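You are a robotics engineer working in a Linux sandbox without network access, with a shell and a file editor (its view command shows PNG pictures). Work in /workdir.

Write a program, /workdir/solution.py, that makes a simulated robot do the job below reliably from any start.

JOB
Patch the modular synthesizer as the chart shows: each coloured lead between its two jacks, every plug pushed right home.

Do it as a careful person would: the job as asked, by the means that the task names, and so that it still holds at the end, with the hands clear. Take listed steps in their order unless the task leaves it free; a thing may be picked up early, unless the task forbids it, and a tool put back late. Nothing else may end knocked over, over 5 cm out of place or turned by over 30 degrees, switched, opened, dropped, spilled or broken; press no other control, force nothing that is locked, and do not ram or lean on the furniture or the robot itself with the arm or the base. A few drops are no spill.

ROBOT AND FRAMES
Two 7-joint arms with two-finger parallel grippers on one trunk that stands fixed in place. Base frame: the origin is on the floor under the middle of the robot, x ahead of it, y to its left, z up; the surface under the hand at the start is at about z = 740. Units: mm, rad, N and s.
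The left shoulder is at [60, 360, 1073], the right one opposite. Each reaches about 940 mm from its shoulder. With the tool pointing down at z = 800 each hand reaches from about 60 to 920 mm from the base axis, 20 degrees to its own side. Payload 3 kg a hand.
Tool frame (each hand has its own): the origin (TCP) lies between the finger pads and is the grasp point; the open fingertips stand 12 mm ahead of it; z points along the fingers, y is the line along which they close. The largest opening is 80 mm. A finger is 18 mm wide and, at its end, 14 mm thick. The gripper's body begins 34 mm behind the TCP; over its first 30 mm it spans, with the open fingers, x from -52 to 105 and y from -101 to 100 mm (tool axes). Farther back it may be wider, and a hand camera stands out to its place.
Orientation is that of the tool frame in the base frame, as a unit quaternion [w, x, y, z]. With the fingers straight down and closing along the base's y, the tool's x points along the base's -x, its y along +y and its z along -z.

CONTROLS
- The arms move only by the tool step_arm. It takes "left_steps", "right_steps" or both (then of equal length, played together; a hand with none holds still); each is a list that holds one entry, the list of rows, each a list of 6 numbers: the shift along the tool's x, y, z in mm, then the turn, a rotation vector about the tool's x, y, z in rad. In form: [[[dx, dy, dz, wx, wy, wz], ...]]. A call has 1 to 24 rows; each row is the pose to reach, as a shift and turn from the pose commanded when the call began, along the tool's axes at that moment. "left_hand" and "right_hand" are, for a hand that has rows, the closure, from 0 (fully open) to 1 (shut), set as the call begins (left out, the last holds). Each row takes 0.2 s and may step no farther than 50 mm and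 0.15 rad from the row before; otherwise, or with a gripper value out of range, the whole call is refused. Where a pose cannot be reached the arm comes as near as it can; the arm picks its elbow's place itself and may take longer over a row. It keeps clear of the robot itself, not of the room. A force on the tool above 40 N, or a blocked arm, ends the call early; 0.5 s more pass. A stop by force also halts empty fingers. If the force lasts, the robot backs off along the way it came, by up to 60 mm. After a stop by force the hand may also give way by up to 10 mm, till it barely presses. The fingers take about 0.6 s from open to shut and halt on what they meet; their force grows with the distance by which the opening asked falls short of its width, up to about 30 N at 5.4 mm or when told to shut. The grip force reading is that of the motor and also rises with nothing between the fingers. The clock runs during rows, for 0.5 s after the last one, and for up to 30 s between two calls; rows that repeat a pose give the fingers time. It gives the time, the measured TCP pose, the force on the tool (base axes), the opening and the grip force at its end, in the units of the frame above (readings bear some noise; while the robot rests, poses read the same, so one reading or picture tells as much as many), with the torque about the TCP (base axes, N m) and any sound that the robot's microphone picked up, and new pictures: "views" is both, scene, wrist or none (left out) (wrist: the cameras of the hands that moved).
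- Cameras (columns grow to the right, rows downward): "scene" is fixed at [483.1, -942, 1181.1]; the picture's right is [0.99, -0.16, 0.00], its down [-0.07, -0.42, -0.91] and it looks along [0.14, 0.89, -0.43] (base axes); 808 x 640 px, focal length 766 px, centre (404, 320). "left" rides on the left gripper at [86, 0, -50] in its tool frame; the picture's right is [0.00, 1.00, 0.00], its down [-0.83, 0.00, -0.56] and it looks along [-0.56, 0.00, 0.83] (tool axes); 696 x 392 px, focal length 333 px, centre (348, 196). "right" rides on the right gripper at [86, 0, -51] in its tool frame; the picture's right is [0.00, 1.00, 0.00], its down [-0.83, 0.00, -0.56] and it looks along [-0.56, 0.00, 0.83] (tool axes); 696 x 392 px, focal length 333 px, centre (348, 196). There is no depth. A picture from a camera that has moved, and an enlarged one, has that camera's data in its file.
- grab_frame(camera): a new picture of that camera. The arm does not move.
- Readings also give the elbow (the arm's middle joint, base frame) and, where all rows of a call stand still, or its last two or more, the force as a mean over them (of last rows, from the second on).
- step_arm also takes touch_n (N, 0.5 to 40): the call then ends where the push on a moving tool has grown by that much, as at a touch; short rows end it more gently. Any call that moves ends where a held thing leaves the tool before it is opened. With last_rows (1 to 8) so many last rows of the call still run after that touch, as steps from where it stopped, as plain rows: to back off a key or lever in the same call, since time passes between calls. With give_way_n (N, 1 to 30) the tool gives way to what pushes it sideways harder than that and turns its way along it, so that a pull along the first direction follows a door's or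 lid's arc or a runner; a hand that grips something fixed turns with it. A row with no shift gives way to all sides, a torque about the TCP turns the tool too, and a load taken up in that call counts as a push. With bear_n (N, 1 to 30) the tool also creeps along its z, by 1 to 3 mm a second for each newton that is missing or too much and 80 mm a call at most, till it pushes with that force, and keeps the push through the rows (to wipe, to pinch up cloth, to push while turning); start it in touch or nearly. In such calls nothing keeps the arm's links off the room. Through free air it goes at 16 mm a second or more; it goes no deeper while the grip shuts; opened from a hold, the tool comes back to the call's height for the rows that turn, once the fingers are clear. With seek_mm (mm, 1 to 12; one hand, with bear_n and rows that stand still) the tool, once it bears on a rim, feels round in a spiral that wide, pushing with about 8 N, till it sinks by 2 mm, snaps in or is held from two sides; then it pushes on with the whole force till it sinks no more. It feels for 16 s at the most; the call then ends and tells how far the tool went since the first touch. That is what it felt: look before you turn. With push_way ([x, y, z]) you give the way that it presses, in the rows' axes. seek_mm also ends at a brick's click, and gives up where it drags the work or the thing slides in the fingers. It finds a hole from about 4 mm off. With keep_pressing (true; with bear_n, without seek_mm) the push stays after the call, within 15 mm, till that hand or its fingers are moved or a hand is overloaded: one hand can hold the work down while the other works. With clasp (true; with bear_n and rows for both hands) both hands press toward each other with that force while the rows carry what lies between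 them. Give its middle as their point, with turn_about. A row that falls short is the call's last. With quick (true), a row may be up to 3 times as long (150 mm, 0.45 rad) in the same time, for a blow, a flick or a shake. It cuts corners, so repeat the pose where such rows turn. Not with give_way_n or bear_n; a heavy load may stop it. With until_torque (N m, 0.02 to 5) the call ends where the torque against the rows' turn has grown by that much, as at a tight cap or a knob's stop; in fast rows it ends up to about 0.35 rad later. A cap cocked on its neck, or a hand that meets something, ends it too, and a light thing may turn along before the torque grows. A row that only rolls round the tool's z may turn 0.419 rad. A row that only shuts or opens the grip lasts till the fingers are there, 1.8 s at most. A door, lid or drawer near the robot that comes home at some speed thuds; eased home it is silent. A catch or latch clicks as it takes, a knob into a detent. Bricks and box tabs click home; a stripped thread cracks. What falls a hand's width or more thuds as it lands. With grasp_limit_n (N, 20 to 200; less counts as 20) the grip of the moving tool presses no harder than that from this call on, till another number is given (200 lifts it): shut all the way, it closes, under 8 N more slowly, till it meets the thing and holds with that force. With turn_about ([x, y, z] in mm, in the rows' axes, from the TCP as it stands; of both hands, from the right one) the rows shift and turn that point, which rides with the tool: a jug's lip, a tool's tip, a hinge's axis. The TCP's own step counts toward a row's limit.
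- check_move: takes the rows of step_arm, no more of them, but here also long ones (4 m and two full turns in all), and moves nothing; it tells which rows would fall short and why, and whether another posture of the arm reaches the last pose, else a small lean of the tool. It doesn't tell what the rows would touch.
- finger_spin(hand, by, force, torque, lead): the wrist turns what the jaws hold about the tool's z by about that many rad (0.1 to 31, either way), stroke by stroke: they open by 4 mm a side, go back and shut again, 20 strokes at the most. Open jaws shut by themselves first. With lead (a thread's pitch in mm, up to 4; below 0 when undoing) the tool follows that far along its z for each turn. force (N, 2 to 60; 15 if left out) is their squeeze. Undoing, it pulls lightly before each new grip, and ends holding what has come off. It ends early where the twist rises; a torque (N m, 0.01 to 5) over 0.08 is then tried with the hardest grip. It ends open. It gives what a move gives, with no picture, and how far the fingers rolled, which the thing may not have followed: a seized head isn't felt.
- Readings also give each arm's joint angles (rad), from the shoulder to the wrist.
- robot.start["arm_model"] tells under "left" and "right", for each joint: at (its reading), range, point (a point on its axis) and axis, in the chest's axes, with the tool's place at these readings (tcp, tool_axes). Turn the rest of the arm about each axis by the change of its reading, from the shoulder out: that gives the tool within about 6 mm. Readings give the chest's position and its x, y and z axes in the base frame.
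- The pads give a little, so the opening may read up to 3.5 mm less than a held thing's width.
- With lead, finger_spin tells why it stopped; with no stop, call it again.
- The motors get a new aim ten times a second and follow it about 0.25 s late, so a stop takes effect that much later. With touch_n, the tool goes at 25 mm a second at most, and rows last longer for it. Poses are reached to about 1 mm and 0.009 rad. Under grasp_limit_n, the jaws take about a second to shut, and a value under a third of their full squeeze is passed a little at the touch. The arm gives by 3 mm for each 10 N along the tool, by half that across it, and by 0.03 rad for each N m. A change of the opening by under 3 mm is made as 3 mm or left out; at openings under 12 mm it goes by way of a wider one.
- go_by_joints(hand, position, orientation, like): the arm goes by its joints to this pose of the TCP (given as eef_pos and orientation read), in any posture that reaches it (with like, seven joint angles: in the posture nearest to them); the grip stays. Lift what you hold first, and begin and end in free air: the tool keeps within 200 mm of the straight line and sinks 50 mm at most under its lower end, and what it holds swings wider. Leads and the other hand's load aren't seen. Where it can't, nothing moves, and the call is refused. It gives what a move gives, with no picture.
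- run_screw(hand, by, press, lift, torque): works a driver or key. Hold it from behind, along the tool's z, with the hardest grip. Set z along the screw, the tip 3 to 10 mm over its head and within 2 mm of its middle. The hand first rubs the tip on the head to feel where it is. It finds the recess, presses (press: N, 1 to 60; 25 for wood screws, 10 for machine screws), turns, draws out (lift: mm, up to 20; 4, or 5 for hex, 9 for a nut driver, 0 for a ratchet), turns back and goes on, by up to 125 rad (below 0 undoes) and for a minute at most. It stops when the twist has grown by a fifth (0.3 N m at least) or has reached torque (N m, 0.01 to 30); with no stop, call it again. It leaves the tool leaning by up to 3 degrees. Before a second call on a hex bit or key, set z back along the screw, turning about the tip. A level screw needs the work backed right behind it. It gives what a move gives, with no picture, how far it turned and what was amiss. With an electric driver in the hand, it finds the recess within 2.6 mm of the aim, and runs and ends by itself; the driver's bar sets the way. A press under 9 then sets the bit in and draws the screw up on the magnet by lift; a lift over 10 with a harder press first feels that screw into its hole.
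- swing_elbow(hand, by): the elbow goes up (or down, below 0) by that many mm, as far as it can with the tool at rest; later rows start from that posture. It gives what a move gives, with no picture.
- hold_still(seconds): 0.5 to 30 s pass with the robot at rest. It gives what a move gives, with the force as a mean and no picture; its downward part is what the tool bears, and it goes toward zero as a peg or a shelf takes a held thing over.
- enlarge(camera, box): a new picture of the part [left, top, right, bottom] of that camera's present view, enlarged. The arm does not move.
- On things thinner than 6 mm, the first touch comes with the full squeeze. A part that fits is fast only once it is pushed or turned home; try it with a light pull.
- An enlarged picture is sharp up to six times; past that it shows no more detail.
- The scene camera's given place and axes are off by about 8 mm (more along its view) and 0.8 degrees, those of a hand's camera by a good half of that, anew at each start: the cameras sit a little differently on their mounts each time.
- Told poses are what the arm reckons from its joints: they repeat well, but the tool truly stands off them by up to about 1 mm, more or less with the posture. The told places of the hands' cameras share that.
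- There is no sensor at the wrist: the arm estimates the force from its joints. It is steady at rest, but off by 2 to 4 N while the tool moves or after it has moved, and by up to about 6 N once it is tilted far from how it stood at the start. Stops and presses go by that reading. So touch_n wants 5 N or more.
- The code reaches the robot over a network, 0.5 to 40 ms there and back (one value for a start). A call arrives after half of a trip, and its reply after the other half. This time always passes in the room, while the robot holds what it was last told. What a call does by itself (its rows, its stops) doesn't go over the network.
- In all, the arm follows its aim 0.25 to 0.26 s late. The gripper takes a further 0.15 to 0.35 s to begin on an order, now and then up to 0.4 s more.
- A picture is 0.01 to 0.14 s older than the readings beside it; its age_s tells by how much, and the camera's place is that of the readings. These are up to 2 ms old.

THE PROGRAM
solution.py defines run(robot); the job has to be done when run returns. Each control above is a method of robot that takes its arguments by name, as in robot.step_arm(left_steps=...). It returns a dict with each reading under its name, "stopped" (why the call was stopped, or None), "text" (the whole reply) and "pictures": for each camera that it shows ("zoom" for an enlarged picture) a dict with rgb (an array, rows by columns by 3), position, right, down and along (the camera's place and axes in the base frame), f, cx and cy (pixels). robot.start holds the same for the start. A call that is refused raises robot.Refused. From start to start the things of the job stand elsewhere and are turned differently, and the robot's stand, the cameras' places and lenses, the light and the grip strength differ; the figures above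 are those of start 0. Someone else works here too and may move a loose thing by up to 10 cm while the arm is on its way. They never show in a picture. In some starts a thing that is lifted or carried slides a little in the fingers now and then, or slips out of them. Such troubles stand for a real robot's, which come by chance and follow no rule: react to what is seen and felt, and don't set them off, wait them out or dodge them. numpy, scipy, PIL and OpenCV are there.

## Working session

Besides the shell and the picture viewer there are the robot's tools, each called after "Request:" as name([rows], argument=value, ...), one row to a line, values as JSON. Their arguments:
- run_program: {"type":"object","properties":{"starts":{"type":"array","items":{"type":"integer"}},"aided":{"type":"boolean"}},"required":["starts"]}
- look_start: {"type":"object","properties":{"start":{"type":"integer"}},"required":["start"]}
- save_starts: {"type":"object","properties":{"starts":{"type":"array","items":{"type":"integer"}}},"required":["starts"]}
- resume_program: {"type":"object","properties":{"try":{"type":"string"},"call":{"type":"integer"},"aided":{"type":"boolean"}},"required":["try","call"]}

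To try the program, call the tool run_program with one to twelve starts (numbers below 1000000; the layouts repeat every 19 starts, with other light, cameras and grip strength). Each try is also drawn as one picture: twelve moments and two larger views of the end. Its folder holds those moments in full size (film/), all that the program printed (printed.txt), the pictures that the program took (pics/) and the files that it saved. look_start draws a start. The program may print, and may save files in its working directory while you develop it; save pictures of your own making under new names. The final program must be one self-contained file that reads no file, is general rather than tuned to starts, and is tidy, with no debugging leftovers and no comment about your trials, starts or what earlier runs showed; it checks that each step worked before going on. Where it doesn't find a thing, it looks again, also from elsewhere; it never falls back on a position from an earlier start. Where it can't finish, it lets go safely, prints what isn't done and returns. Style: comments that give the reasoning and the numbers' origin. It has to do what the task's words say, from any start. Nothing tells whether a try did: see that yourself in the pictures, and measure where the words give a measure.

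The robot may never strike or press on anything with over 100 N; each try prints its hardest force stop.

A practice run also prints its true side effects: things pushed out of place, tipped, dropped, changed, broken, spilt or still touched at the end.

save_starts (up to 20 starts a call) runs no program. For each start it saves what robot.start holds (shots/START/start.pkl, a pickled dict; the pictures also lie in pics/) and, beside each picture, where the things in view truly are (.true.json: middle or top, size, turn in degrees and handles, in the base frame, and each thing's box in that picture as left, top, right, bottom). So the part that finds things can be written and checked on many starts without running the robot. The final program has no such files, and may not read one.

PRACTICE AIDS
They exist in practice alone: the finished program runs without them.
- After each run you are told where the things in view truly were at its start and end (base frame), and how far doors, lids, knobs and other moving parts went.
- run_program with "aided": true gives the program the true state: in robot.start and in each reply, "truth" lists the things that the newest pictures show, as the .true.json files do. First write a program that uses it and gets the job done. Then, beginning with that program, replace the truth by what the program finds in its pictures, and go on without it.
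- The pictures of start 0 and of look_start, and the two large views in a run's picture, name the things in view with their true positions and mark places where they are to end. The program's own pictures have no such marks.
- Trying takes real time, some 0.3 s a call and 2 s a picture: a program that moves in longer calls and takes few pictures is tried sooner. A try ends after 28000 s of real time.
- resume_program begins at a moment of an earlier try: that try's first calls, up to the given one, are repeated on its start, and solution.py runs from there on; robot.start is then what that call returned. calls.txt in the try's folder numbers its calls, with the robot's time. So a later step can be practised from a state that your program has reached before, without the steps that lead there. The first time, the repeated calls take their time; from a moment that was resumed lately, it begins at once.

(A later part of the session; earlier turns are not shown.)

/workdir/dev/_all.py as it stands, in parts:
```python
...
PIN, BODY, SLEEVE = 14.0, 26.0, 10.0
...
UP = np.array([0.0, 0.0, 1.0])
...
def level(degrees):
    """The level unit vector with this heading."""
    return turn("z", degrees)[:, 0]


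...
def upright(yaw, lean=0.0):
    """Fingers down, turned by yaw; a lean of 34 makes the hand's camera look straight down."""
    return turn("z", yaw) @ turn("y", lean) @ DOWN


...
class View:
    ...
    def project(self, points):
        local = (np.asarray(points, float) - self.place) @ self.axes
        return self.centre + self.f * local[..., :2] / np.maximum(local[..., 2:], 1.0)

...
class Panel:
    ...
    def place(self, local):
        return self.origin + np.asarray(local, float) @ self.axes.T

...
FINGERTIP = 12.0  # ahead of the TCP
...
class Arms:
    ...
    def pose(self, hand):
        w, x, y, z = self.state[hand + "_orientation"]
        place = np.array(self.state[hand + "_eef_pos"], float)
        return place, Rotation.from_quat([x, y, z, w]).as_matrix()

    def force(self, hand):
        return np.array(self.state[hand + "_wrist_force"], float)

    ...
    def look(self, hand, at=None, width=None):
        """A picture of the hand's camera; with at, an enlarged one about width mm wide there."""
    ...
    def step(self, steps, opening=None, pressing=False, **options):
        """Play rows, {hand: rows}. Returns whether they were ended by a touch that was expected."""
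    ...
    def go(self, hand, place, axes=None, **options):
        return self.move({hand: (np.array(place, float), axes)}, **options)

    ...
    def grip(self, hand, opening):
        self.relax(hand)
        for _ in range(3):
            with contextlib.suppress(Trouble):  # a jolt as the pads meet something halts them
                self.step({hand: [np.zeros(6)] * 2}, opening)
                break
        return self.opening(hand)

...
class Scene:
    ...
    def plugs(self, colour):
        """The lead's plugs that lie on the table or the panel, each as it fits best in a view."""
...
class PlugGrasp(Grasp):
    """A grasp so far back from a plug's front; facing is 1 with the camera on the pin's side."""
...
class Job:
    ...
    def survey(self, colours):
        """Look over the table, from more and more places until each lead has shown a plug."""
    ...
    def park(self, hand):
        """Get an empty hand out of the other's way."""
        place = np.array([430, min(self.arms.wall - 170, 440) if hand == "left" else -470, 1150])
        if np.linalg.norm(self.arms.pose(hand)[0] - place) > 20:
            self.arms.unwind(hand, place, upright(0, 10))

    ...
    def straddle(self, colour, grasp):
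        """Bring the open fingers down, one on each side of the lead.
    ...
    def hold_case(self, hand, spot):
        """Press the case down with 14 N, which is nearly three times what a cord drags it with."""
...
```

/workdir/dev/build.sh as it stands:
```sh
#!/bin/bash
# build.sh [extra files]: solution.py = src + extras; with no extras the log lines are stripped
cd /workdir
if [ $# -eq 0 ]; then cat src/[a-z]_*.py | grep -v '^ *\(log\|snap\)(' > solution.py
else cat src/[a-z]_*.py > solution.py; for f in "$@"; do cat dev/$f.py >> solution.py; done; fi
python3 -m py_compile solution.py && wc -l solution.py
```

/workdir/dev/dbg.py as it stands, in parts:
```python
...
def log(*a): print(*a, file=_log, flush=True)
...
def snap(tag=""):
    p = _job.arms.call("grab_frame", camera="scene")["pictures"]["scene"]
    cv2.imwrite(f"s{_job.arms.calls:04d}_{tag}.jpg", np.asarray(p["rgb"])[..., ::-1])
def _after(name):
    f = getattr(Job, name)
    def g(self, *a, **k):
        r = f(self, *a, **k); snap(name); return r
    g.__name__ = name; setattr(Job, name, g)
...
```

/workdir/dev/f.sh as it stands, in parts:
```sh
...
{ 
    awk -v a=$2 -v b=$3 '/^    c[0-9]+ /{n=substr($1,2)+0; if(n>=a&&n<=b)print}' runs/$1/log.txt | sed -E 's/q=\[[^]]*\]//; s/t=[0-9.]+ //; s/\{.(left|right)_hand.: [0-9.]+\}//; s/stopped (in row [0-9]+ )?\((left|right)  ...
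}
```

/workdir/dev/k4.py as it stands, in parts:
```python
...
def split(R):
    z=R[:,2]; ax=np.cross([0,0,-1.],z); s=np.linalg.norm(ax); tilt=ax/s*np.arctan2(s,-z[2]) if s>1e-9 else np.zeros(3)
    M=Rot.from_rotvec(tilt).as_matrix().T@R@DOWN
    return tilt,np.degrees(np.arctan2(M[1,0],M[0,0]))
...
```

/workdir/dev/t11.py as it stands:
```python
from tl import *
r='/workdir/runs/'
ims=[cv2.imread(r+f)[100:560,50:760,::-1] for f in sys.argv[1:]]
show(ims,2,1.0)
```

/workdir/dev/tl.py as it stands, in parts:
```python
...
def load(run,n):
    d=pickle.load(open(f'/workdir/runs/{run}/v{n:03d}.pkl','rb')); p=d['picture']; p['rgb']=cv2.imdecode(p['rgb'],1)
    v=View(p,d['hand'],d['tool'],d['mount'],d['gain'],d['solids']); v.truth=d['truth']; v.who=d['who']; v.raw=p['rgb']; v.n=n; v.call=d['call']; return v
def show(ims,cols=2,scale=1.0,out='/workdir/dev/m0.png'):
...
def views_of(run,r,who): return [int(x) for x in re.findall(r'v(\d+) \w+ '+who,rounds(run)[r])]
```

```bash
cd /workdir/dev; cat > x7.py <<'E'
MAX_ROUNDS = 4
for _n in ("insert", "rake", "drag_out"): _after(_n)
_run0 = _run
def _run(robot):
    """finds the saved state that belongs to the moment from which this try resumes"""
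    global STATE, START
    import glob, re
    for f in glob.glob("/workdir/runs/02[4-9]_start*/log.txt") + glob.glob("/workdir/runs/03?_start*/log.txt"):
        d = f[:-8]
        if "PANEL" not in open(f).read(): continue
        t = None
        for l in open(f):
            m = re.match(r"    c\d+ t=([\d.]+) \w+ ([LR]) p=\[([^]]*)\]", l)
            if m: t, h, p = float(m[1]), {"L": "left", "R": "right"}[m[2]], np.array(m[3].split(), float)
            m = re.match(r"== round \d+ after call (\d+)", l)
            if m and abs(t - robot.start["time_s"]) < 6 and np.abs(p - robot.start[h + "_eef_pos"]).max() < 0.35:
                STATE, START = f"{d}/state{int(m[1]):04d}.pkl", f"/workdir/shots/{int(d.split('start')[1]) % 19}/start.pkl"
    print(STATE)
    _run0(robot)
E
cat > x8.py <<'E'
def _patch(self):
    arms = self.arms
    self.survey(["green"]); self.colour = "green"
    plug = sorted(self.scene.plugs("green"), key=lambda p: -p.front[1])[WHICH]
    grasp = PlugGrasp("right", plug, BODY + 10.5, 1, 0, self.panel.table)
    self.park("left")
    arms.go("right", grasp.place + 190 * UP, grasp.axes)
    grasp = self.straddle("green", grasp)
    log("width", arms.grip("right", 0))
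    spot = self.panel.place([65, HOLD_Y, FINGERTIP])
    self.hold_case("left", spot)
    arms.go("right", grasp.place + 5 * UP, speed=60, pressing=True)
    way = level(HEAD)
    for k in range(26):
        axes = arms.pose("right")[1]
        st = arms.step({"right": [[*(way * s) @ axes, 0, 0, 0] for s in (5, 10)]}, pressing=True)
        log("   left F", arms.force("left"), arms.pose("left")[0])
        if k % 5 == 4: snap("pull")
        if st: break
    snap("end")
Job.patch = _patch
WHICH, HOLD_Y, HEAD = 0, 68, 190
E
./build.sh dbg x6 x7 x8; sed -n 22,27p ../runs/024_start11/calls.txt | cut -c1-150
```

```text
1969 solution.py
22 29.3 s enlarge
23 29.3 s enlarge
24 29.4 s enlarge
25 32.5 s step_arm
26 32.5 s grab_frame
27 32.6 s grab_frame
```

Request:
resume_program(try="024_start11", call=24)

```text
start 11: the program ran to its end; ended at 80 s after 43 calls; force stops 1, the hardest at 40 N; side effects: wj oscillator tune is still touched; wj green lead a is still touched; wj green lead is still touched; picture: runs/025_start11/film.png
truly, at the start (base frame, mm): blue patch lead middle [670.0, 377.0, 743.0]; blue plug middle [570.0, 378.0, 746.0], turned 100.0 degrees; blue plug middle [576.0, 341.0, 746.0], turned 100.0 degrees; yellow patch lead middle [622.0, 244.0, 746.0]; yellow plug middle [526.0, 258.0, 746.0], turned 88.0 degrees; yellow plug middle [525.0, 220.0, 746.0], turned 88.0 degrees; purple patch lead middle [713.0, 273.0, 743.0]; purple plug middle [620.0, 238.0, 746.0], turned 121.0 degrees; purple plug middle [640.0, 205.0, 746.0], turned 121.0 degrees; green patch lead middle [665.0, -265.0, 743.0]; green plug middle [565.0, -269.0, 746.0], turned 103.0 degrees; green plug middle [574.0, -306.0, 746.0], turned 103.0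 degrees; orange patch lead middle [660.0, -329.0, 743.0]; orange plug middle [562.0, -350.0, 746.0], turned 113.0 degrees; orange plug middle [577.0, -385.0, 746.0], turned 113.0 degrees; red patch lead middle [579.0, -404.0, 743.0]
truly, at the end (base frame, mm): blue patch lead middle [670.0, 377.0, 743.0]; blue plug middle [570.0, 378.0, 746.0], turned 100.0 degrees; blue plug middle [576.0, 341.0, 746.0], turned 100.0 degrees; yellow patch lead middle [622.0, 244.0, 746.0]; yellow plug middle [526.0, 258.0, 746.0], turned 88.0 degrees; yellow plug middle [525.0, 220.0, 746.0], turned 88.0 degrees; purple patch lead middle [713.0, 273.0, 743.0]; purple plug middle [620.0, 238.0, 746.0], turned 121.0 degrees; purple plug middle [640.0, 205.0, 746.0], turned 121.0 degrees; green patch lead middle [586.0, -262.0, 744.0]; green plug middle [455.0, -281.0, 756.0], turned 108.0 degrees; green plug middle [575.0, -345.0, 746.0], turned 109.0 degrees; orange patch lead middle [662.0, -335.0, 743.0]; orange plug middle [565.0, -361.0, 746.0], turned 112.0 degrees; orange plug middle [577.0, -385.0, 746.0], turned 111.0 degrees; red patch lead middle [579.0, -404.0, 743.0]
/workdir/runs/024_start11/state0024.pkl
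seated 0
```

```bash
cd /workdir; grep -v "^    v" runs/025_start11/log.txt | sed -E 's/q=\[[^]]*\]//; s/t=[0-9.]+ //; s/ +/ /g' | cut -c1-130 | tail -42; cd dev; python3 t11.py $(cd ../runs; ls 025_start11/s*.jpg)
```

```text
 c14 straddle R p=[ 590.6 -262.6 767. ] F=[ 0.1 -0.4 0.4] op=19.9 ey=-389 
 c15 touch_down R p=[ 590.1 -264.2 755.5] F=[ 1.1 -0.5 0.1] op=19.9 ey=-389 {'touch_n': 6} 
 c16 touch_down R p=[ 590.3 -263. 752.7] F=[ 1.8 -0.1 0.7] op=19.9 ey=-388 {'touch_n': 6} stopped in row 7 (right hand): the force
 c17 _patch R p=[ 590.3 -263. 752.7] F=[ 1.8 -0.2 0.5] op=6.1 ey=-388 {'right_hand': 1.0} 
width 6.1
 c18 hold_case L p=[724.8 7.3 958.8] F=[ 1.3 -0.5 1.2] op=14.1 ey=270 {'left_hand': 0.82} 
 c19 hold_case L p=[751.5 -6. 816.1] F=[ 1. -0.8 1.4] op=14.1 ey=244 
 c20 touch_down L p=[750. -6.5 807.2] F=[ 1.5 -0.7 0.6] op=14.1 ey=244 {'touch_n': 6} 
 c21 touch_down L p=[751.4 -6.5 803. ] F=[ 0.8 -0.1 0.1] op=14.1 ey=242 {'touch_n': 6} 
 c22 press L p=[751.5 -6.7 802.9] F=[-0.8 0.6 4.7] op=14.1 ey=242 
 c23 press L p=[751.5 -7. 803. ] F=[-0.6 0.4 11. ] op=14.1 ey=242 
 c24 press L p=[751.6 -7. 802.9] F=[-1.5 1.4 12.7] op=14.1 ey=242 
 c25 press L p=[751.5 -6.9 802.9] F=[-0.5 -0.8 15. ] op=13.7 ey=242 
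 c26 press L p=[751.5 -6.9 802.9] F=[-0.6 0.9 16.4] op=13.7 ey=242 
 c27 _patch R p=[ 591.1 -263.8 756.8] F=[ 1.9 0. -0.3] op=6.1 ey=-389 
 c28 _patch R p=[ 584.9 -263.3 758.6] F=[13.2 3.1 -1.9] op=6.1 ey=-388 
 left F [-1.2 0.8 17. ] [751.4 -7.2 803. ]
 c29 _patch R p=[ 576.2 -265.4 758.6] F=[15.5 3.7 -2.5] op=6.1 ey=-388 
 left F [-3.5 1.5 17.2] [750.6 -7.1 803.1]
 c30 _patch R p=[ 567.1 -266.1 759.2] F=[18.6 4.4 -2.8] op=6.1 ey=-387 
 left F [-9.8 3.2 19.4] [749.3 -7.4 802.9]
 c31 _patch R p=[ 558.4 -267.7 760.2] F=[20.6 6.4 -3. ] op=6.1 ey=-387 
 left F [-14.3 2.6 21.7] [747.7 -8.1 803. ]
 c32 _patch R p=[ 548.9 -269. 759.9] F=[21.2 7.4 -3.3] op=6.3 ey=-386 
 left F [-13.8 0.8 17.5] [746.7 -9.2 802.9]
 c34 _patch R p=[ 539.8 -269.6 760.7] F=[22.7 8. -5. ] op=6.3 ey=-385 
 left F [-17. 0.4 22.3] [746.6 -9.5 802.9]
 c35 _patch R p=[ 530.2 -270.6 760.4] F=[25.9 11.8 -3.4] op=6.5 ey=-385 
 left F [-17.3 0. 22.1] [746.4 -9.6 802.9]
 c36 _patch R p=[ 520.6 -270.8 761.3] F=[24.8 13.4 -5.8] op=6.5 ey=-384 
 left F [-15.4 0.8 21. ] [746.6 -9.5 802.9]
 c37 _patch R p=[ 511. -272.1 761.2] F=[27.1 15.6 -4.3] op=6.5 ey=-383 
 left F [-15. 0.7 22.4] [747.2 -9.5 802.8]
 c38 _patch R p=[ 501.5 -273.4 761.5] F=[28.6 17.2 -5.2] op=6.5 ey=-382 
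 left F [-14.3 -2.3 21.7] [747.1 -10. 802.9]
 c40 _patch R p=[ 491.8 -274.5 762. ] F=[28.5 18.9 -4.8] op=6.5 ey=-381 
 left F [-14.8 -3.1 22.2] [746.4 -11.1 802.9]
 c41 _patch R p=[ 483.2 -275.3 762.5] F=[30.6 20.8 -5.9] op=6.7 ey=-380 
 left F [-16.3 -4.8 22.2] [745.3 -12.7 802.9]
 c42 _patch R p=[ 478.2 -274. 762.8] F=[ 8.3 5.7 -0.5] op=6.5 ey=-378 stopped in row 2 (right hand): the force on the tool passed 
 left F [-1.7 -1.3 2.2] [744. -14.9 802.9]
END seated [] real 119 s
```

View /workdir/dev/m0.png

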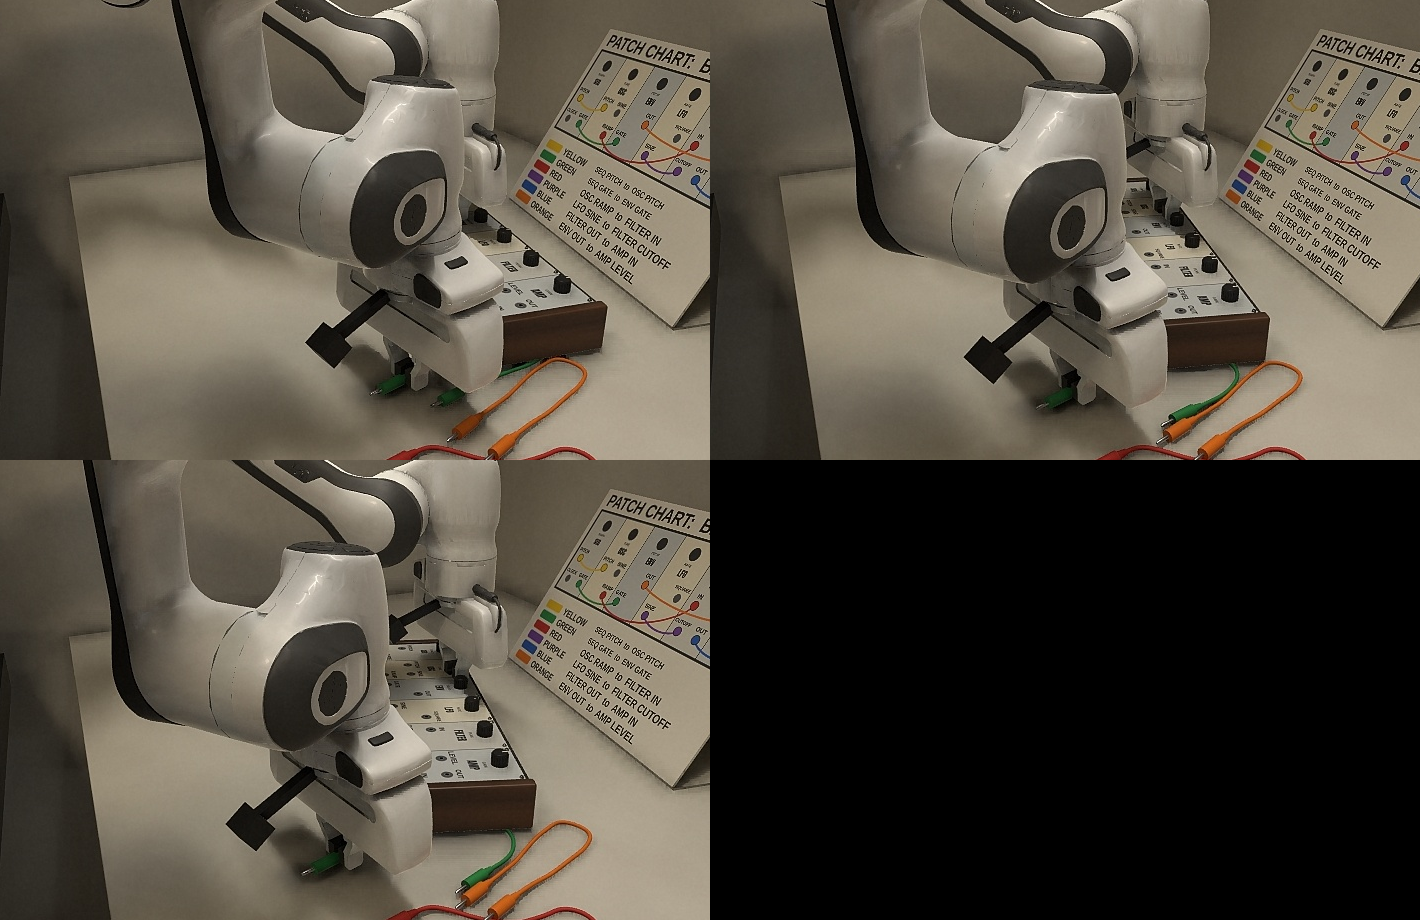

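```bash
cd /workdir; grep -E "draw_out|pick R|^ROUND green|== round (1[6-9]|2)" runs/024_start11/log.txt | tail -48 | sed -E 's/q=\[[^]]*\]//; s/t=[0-9.]+ //; s/ +/ /g' | cut -c1-120; cd dev; cat > t22.py <<'E'
from tl import *
R='024_start11'
ims=[]
for r in (1,2,16,17,18,19,20,21,22,23,24):
    v=load(R,views_of(R,r,'survey')[1]); u=v.project(np.array([600,-300,745.])); x,y=int(u[0]),int(u[1])
    im=cv2.resize(np.clip(v.rgb,0,255).astype(np.uint8)[max(y-110,0):y+110,max(x-100,0):x+80],None,fx=2,fy=2,interpolation=cv2.INTER_CUBIC); cv2.putText(im,str(r),(5,20),0,.7,(255,255,0),2); ims.append(im)
f=sorted(glob.glob('/workdir/runs/024_start11/s*trouble.jpg'))[-1]
ims.append(cv2.resize(cv2.imread(f)[370:590,380:560,::-1],None,fx=2,fy=2))
show(ims,4,1.0)
E
python3 t22.py
```

```text
ROUND green anchor None jack 1 ('right', array([ 548.2, -300.5, 746. ]), -151, 0, True) pinned True
 c672 pick R p=[ 547.7 -300.8 943.1] F=[2.9 0.2 1.5] op=0.0 ey=-354 
 c690 pick R p=[ 547.5 -300.2 753.7] F=[ 1.8 -1. 0.7] op=10.3 ey=-389 {'right_hand': 1.0} 
 c700 draw_out R p=[ 548.5 -301.2 766.5] F=[ 5.3 2.5 -1. ] op=10.3 ey=-390 
 c701 draw_out R p=[ 500.4 -346.4 766.7] F=[2.2 0.4 2.2] op=0.0 ey=-404 stopped in row 5 (right hand): the held thing le
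== round 17 after call 710, real 3105 s, cpu 100 s, seated [2, 3, 5, 7, 8, 10, 11, 12, 13, 15]
ROUND green anchor None jack 6 ('right', array([ 538.6, -299.9, 746. ]), -157, 0, True) pinned True
 c715 pick R p=[ 538.8 -300.6 942.4] F=[ 3.3 -0.7 1.8] op=0.0 ey=-350 
 c725 pick R p=[ 538.3 -300.2 752.5] F=[3. 0.2 0.6] op=10.3 ey=-387 {'right_hand': 1.0} 
 c734 draw_out R p=[ 539.4 -300.5 766.3] F=[ 5.3 1.9 -0.6] op=10.3 ey=-388 
 c735 draw_out R p=[ 489.7 -337.8 766.6] F=[1.6 0.6 1.4] op=0.0 ey=-398 stopped in row 5 (right hand): the held thing le
== round 18 after call 744, real 3210 s, cpu 104 s, seated [2, 3, 5, 7, 8, 10, 11, 12, 13, 15]
ROUND green anchor None jack None ('right', array([ 551.1, -306.2, 742.5]), -156, 0, False) pinned True
 c752 pick R p=[ 551.5 -306.5 943. ] F=[2.4 0.5 0.7] op=0.0 ey=-355 
== round 19 after call 764, real 3256 s, cpu 107 s, seated [2, 3, 5, 7, 8, 10, 11, 12, 13, 15]
ROUND green anchor None jack 6 ('right', array([ 540.4, -312.1, 746. ]), -149, 0, True) pinned True
 c769 pick R p=[ 540.9 -313. 942.6] F=[2.1 0.1 1.6] op=0.0 ey=-352 
 c779 pick R p=[ 540.3 -312.5 752.7] F=[ 2.5 -0.4 0.6] op=10.3 ey=-399 {'right_hand': 1.0} 
 c788 draw_out R p=[ 539.8 -311.9 752.5] F=[ 2.3 -0.7 0.9] op=10.3 ey=-398 stopped in row 2 (left hand): the force on th
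 c798 draw_out R p=[ 540.1 -312.4 752.7] F=[ 1.9 -0.2 0.2] op=10.3 ey=-398 stopped in row 2 (left hand): the force on th
 c807 draw_out R p=[ 540.8 -311.3 766.3] F=[ 4.6 -0.2 -0.2] op=10.3 ey=-398 
 c808 draw_out R p=[ 497.7 -355.3 766.4] F=[ 2.7 -0.7 1.4] op=0.0 ey=-412 stopped in row 5 (right hand): the held thing 
== round 20 after call 817, real 3429 s, cpu 111 s, seated [2, 3, 5, 7, 8, 10, 11, 12, 13, 15]
ROUND green anchor None jack None ('right', array([ 550.9, -314.2, 742.5]), -147, 0, False) pinned True
 c825 pick R p=[ 551. -313.5 942.3] F=[ 2.2 -0.1 0.6] op=0.0 ey=-356 
== round 21 after call 834, real 3460 s, cpu 115 s, seated [2, 3, 5, 7, 8, 10, 11, 12, 13, 15]
ROUND green anchor None jack None ('right', array([ 580.7, -305.6, 745.4]), -140, 0, True) pinned True
 c842 pick R p=[ 581.3 -306.2 942.3] F=[ 2.5 -0.3 1.9] op=0.0 ey=-367 
 c868 pick R p=[ 580.2 -305.5 754.2] F=[ 1.6 -1.5 1. ] op=0.0 ey=-390 {'right_hand': 1.0} 
 c869 pick R p=[ 580.2 -305.5 754.2] F=[ 1.7 -1.6 1. ] op=19.9 ey=-390 {'right_hand': 0.74} 
== round 22 after call 874, real 3555 s, cpu 122 s, seated [2, 3, 5, 7, 8, 10, 11, 12, 13, 15]
ROUND green anchor None jack 1 ('right', array([ 592.2, -350.3, 746. ]), -114, 0, True) pinned True
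 c879 pick R p=[ 592.5 -350.4 942. ] F=[ 2.6 -0.1 0.8] op=0.0 ey=-385 
 c888 pick R p=[ 592.7 -349.7 752.6] F=[1.8 1.1 1.7] op=10.4 ey=-427 {'right_hand': 1.0} 
 c897 draw_out R p=[ 592. -350.1 766.3] F=[ 4.6 1.4 -1.3] op=10.4 ey=-426 
 c898 draw_out R p=[ 478.3 -436.4 765.9] F=[ 2.5 -0.1 1. ] op=0.0 ey=-451 stopped in row 10 (right hand): the held thing
== round 23 after call 907, real 3680 s, cpu 130 s, seated [2, 3, 5, 7, 8, 10, 11, 12, 13, 15]
ROUND green anchor None jack 1 ('right', array([ 508.8, -381.8, 746. ]), -125, 0, True) pinned True
 c912 pick R p=[ 508.9 -381.5 942.6] F=[1.6 0.4 1.3] op=0.0 ey=-349 
 c922 pick R p=[ 508.7 -382. 752.4] F=[ 1.7 -0.8 2.7] op=10.3 ey=-418 {'right_hand': 1.0} 
 c932 draw_out R p=[ 509.6 -382. 766.6] F=[ 2.9 -0.1 0.5] op=10.3 ey=-418 
 c933 draw_out R p=[ 461.7 -422.5 767.2] F=[ 3.3 -1.1 1.4] op=0.0 ey=-430 stopped in row 5 (right hand): the held thing 
== round 24 after call 942, real 3791 s, cpu 134 s, seated [2, 3, 5, 7, 8, 10, 11, 12, 13, 15]
ROUND green anchor None jack None ('right', array([ 508.6, -361.4, 746.4]), -131, 0, True) pinned True
 c947 pick R p=[ 509.2 -362.3 942.6] F=[ 1.2 -0.6 2.4] op=0.0 ey=-345 
 c957 pick R p=[ 508.7 -361.1 752.7] F=[ 1.8 -0.1 1.2] op=10.3 ey=-409 {'right_hand': 1.0} 
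 c967 draw_out R p=[ 508.7 -361.4 766.5] F=[3.3 1.1 0.5] op=10.3 ey=-409 
 c968 draw_out R p=[ 445. -404.3 766.2] F=[3.8 1.4 2.1] op=0.0 ey=-421 stopped in row 6 (right hand): the held thing lef
```

View /workdir/dev/m0.png

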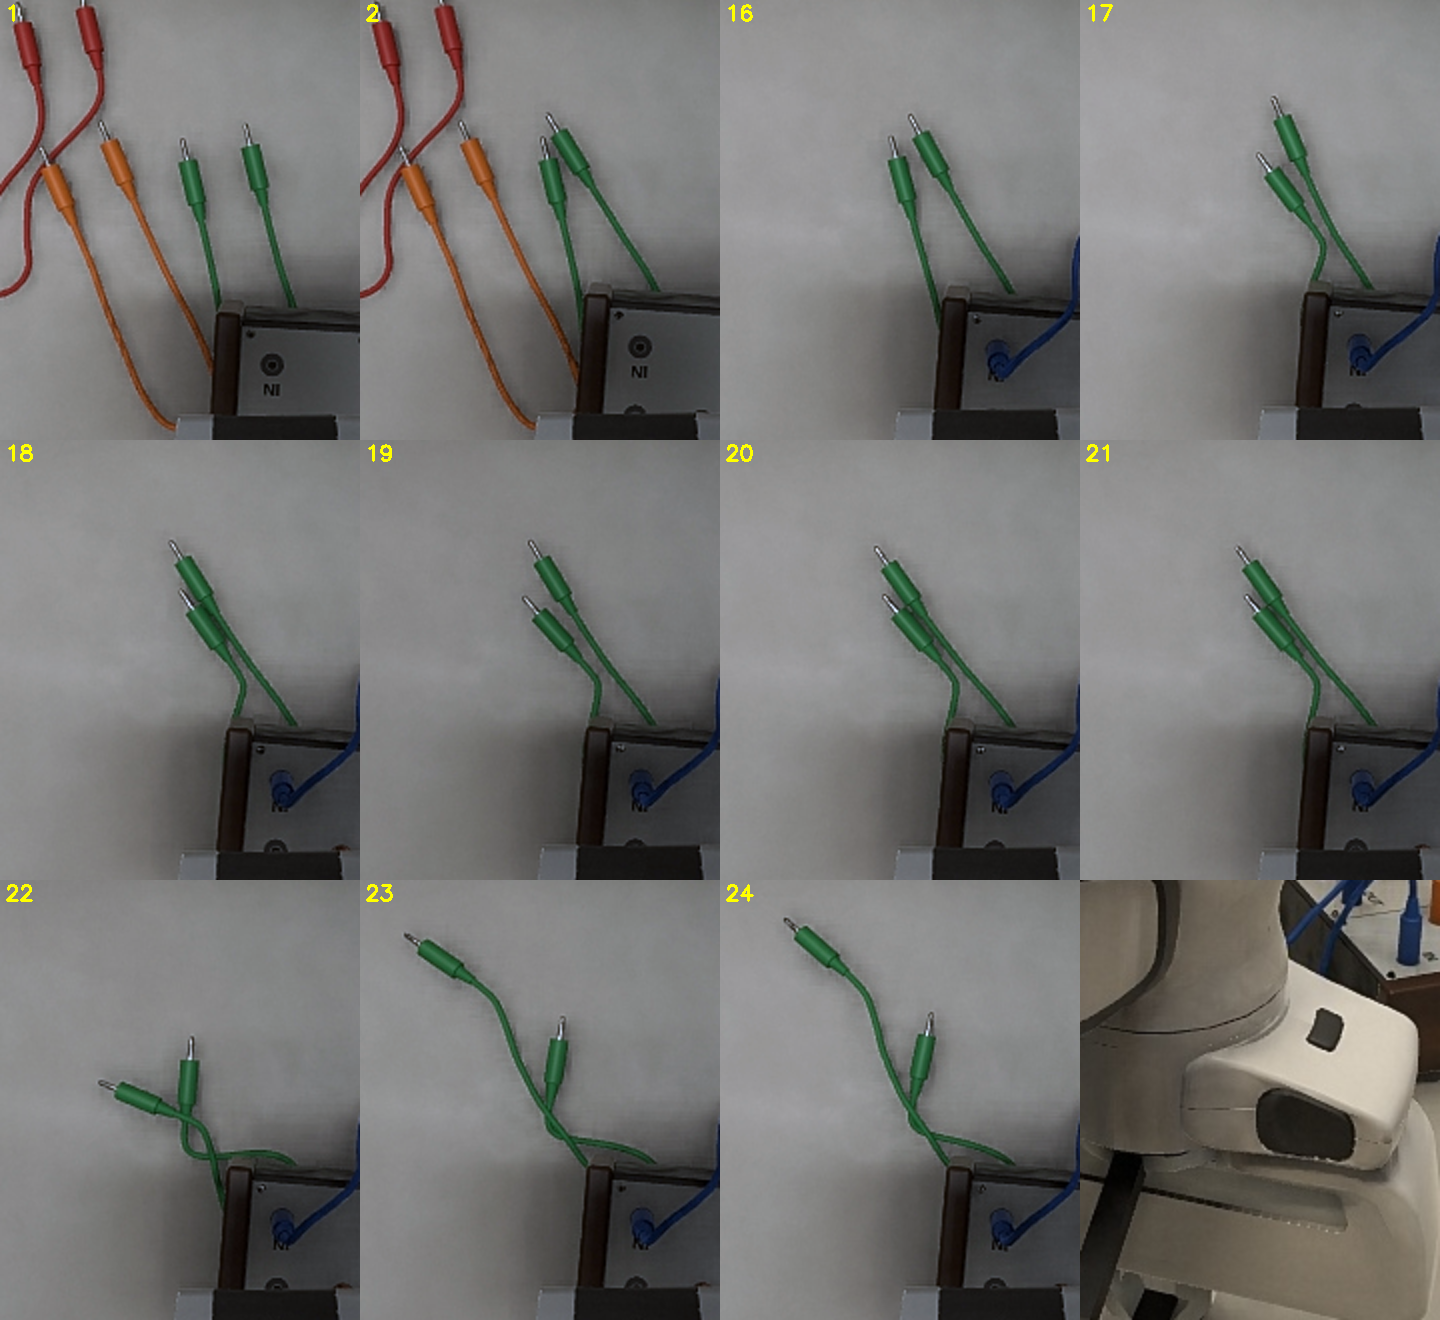

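```bash
cd /workdir/dev; cat > x8.py <<'E'
def _patch(self):
    arms = self.arms
    self.park("left")
    for place, yaw, at in (((610, -260, 812), 0, (655, -262, 742)), ((715, -335, 812), 90, (715, -289, 742)), ((625, -325, 812), 45, (655, -285, 742))):
        ax = upright(yaw, -56)
        arms.go("right", np.array(place) + [0, 0, 130], ax)
        arms.go("right", place, ax, speed=60, touch_n=8)
        arms.look("right"); arms.look("right", np.array(at, float), 170 if yaw == 90 else 110)
        arms.go("right", np.array(place) + [0, 0, 130], ax)
    arms.go("right", (450, -260, 1050), upright(0))
Job.patch = _patch
E
./build.sh dbg x6 x7 x8
```

```text
1958 solution.py
```

Request:
resume_program(try="024_start11", call=24)

```text
start 11: the program ran to its end; ended at 69 s after 20 calls; force stops 0; side effects: none; picture: runs/026_start11/film.png
truly, at the start (base frame, mm): blue patch lead middle [670.0, 377.0, 743.0]; blue plug middle [570.0, 378.0, 746.0], turned 100.0 degrees; blue plug middle [576.0, 341.0, 746.0], turned 100.0 degrees; yellow patch lead middle [622.0, 244.0, 746.0]; yellow plug middle [526.0, 258.0, 746.0], turned 88.0 degrees; yellow plug middle [525.0, 220.0, 746.0], turned 88.0 degrees; purple patch lead middle [713.0, 273.0, 743.0]; purple plug middle [620.0, 238.0, 746.0], turned 121.0 degrees; purple plug middle [640.0, 205.0, 746.0], turned 121.0 degrees; green patch lead middle [665.0, -265.0, 743.0]; green plug middle [565.0, -269.0, 746.0], turned 103.0 degrees; green plug middle [574.0, -306.0, 746.0], turned 103.0 degrees; orange patch lead middle [660.0, -329.0, 743.0]; orange plug middle [562.0, -350.0, 746.0], turned 113.0 degrees; orange plug middle [577.0, -385.0, 746.0], turned 113.0 degrees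; red patch lead middle [579.0, -404.0, 743.0]
truly, at the end (base frame, mm): blue patch lead middle [670.0, 377.0, 743.0]; blue plug middle [570.0, 378.0, 746.0], turned 100.0 degrees; blue plug middle [576.0, 341.0, 746.0], turned 100.0 degrees; yellow patch lead middle [622.0, 244.0, 746.0]; yellow plug middle [526.0, 258.0, 746.0], turned 88.0 degrees; yellow plug middle [525.0, 220.0, 746.0], turned 88.0 degrees; purple patch lead middle [713.0, 273.0, 743.0]; purple plug middle [620.0, 238.0, 746.0], turned 121.0 degrees; purple plug middle [640.0, 205.0, 746.0], turned 121.0 degrees; green patch lead middle [665.0, -265.0, 743.0]; green plug middle [565.0, -269.0, 746.0], turned 103.0 degrees; green plug middle [574.0, -306.0, 746.0], turned 103.0 degrees; orange patch lead middle [660.0, -329.0, 743.0]; orange plug middle [562.0, -350.0, 746.0], turned 113.0 degrees; orange plug middle [577.0, -385.0, 746.0], turned 113.0 degrees; red patch lead middle [579.0, -404.0, 743.0]
/workdir/runs/024_start11/state0024.pkl
seated 0
```

```bash
cd /workdir; ls; ls runs | tail -30; ls runs/026_start11; cat dev/tl.py; cat dev/x8.py; wc -l src/*
```

```text
__pycache__
dev
pics
runs
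shots
solution.py
src
start0
019_start5
020_start1
020_start11
020_start13
020_start19
020_start21
020_start25
020_start29
020_start33
020_start4
020_start7
020_start8
020_start9
021_start29
022_start19
023_start29
024_start11
024_start15
024_start16
024_start18
024_start21
024_start26
024_start28
024_start31
024_start36
024_start38
024_start4
024_start48
025_start11
026_start11
calls.txt
film
film.png
log.txt
pics
printed.txt
solution.py
v000.pkl
v001.pkl
v002.pkl
v003.pkl
v004.pkl
v005.pkl
v006.pkl
v007.pkl
v008.pkl
v009.pkl
import pickle,glob,time,sys,os
src=''.join(open(f).read() for f in sorted(glob.glob('/workdir/src/[a-z]_*.py')))
open('/workdir/dev/_all.py','w').write(src)
sys.path.insert(0,'/workdir/dev')
from _all import *
np.set_printoptions(precision=2, suppress=True, linewidth=170)
def old(s,n,gain=None,mount=np.zeros(6)):
    p=pickle.load(open(f'/workdir/runs/008_start{s}/p{n:03d}.pkl','rb'))
    v=View(p,p['cam'],p['pose_'+p['cam']],mount,white_balance(p['rgb']) if gain is None else gain); v.truth=p['truth']; return v
def load(run,n):
    d=pickle.load(open(f'/workdir/runs/{run}/v{n:03d}.pkl','rb')); p=d['picture']; p['rgb']=cv2.imdecode(p['rgb'],1)
    v=View(p,d['hand'],d['tool'],d['mount'],d['gain'],d['solids']); v.truth=d['truth']; v.who=d['who']; v.raw=p['rgb']; v.n=n; v.call=d['call']; return v
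def show(ims,cols=2,scale=1.0,out='/workdir/dev/m0.png'):
    L=[]
    for im in ims:
        if isinstance(im,View):
            t=f'{getattr(im,"n","")} {getattr(im,"who","")} {im.hand}'; im=np.clip(getattr(im,'draw',im.rgb),0,255).astype(np.uint8).copy()
            im=cv2.resize(im,None,fx=scale,fy=scale,interpolation=cv2.INTER_AREA); cv2.putText(im,t,(4,14),0,.45,(255,255,0),1,cv2.LINE_AA)
        else: im=cv2.resize(np.clip(im,0,255).astype(np.uint8),None,fx=scale,fy=scale,interpolation=cv2.INTER_AREA)
        L.append(im)
    h=max(i.shape[0] for i in L); w=max(i.shape[1] for i in L); M=np.zeros((h*(-(-len(L)//cols)),w*cols,3),np.uint8)
    for k,i in enumerate(L): M[k//cols*h:k//cols*h+i.shape[0],k%cols*w:k%cols*w+i.shape[1]]=i
    cv2.imwrite(out,M[...,::-1])
def mark(v,pts,col=(255,255,255),r=1):
    if not hasattr(v,'draw'): v.draw=np.clip(v.rgb,0,255).astype(np.uint8).copy()
    for u in v.project(np.array(pts).reshape(-1,3)):
        if np.abs(u).max()<5000: cv2.circle(v.draw,(int(round(u[0])),int(round(u[1]))),r,col,-1 if r<3 else 1)
def markplug(v,p):
    pts,nr=outline(v.place,p); s=v.shows(pts+nr); mark(v,pts[s]); mark(v,pts[~s],(255,0,255)); mark(v,[p.tip],(0,255,255),2)
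import re
def rounds(run): return open(f'/workdir/runs/{run}/log.txt').read().split('== round')
def views_of(run,r,who): return [int(x) for x in re.findall(r'v(\d+) \w+ '+who,rounds(run)[r])]
def _patch(self):
    arms = self.arms
    self.park("left")
    for place, yaw, at in (((610, -260, 812), 0, (655, -262, 742)), ((715, -335, 812), 90, (715, -289, 742)), ((625, -325, 812), 45, (655, -285, 742))):
        ax = upright(yaw, -56)
        arms.go("right", np.array(place) + [0, 0, 130], ax)
        arms.go("right", place, ax, speed=60, touch_n=8)
        arms.look("right"); arms.look("right", np.array(at, float), 170 if yaw == 90 else 110)
        arms.go("right", np.array(place) + [0, 0, 130], ax)
    arms.go("right", (450, -260, 1050), upright(0))
Job.patch = _patch
   87 src/a_head.py
   91 src/b_view.py
  172 src/c_panel.py
   67 src/d_chart.py
  186 src/e_plug.py
  256 src/f_hands.py
  140 src/g_scene.py
  848 src/h_job.py
 1847 total
```

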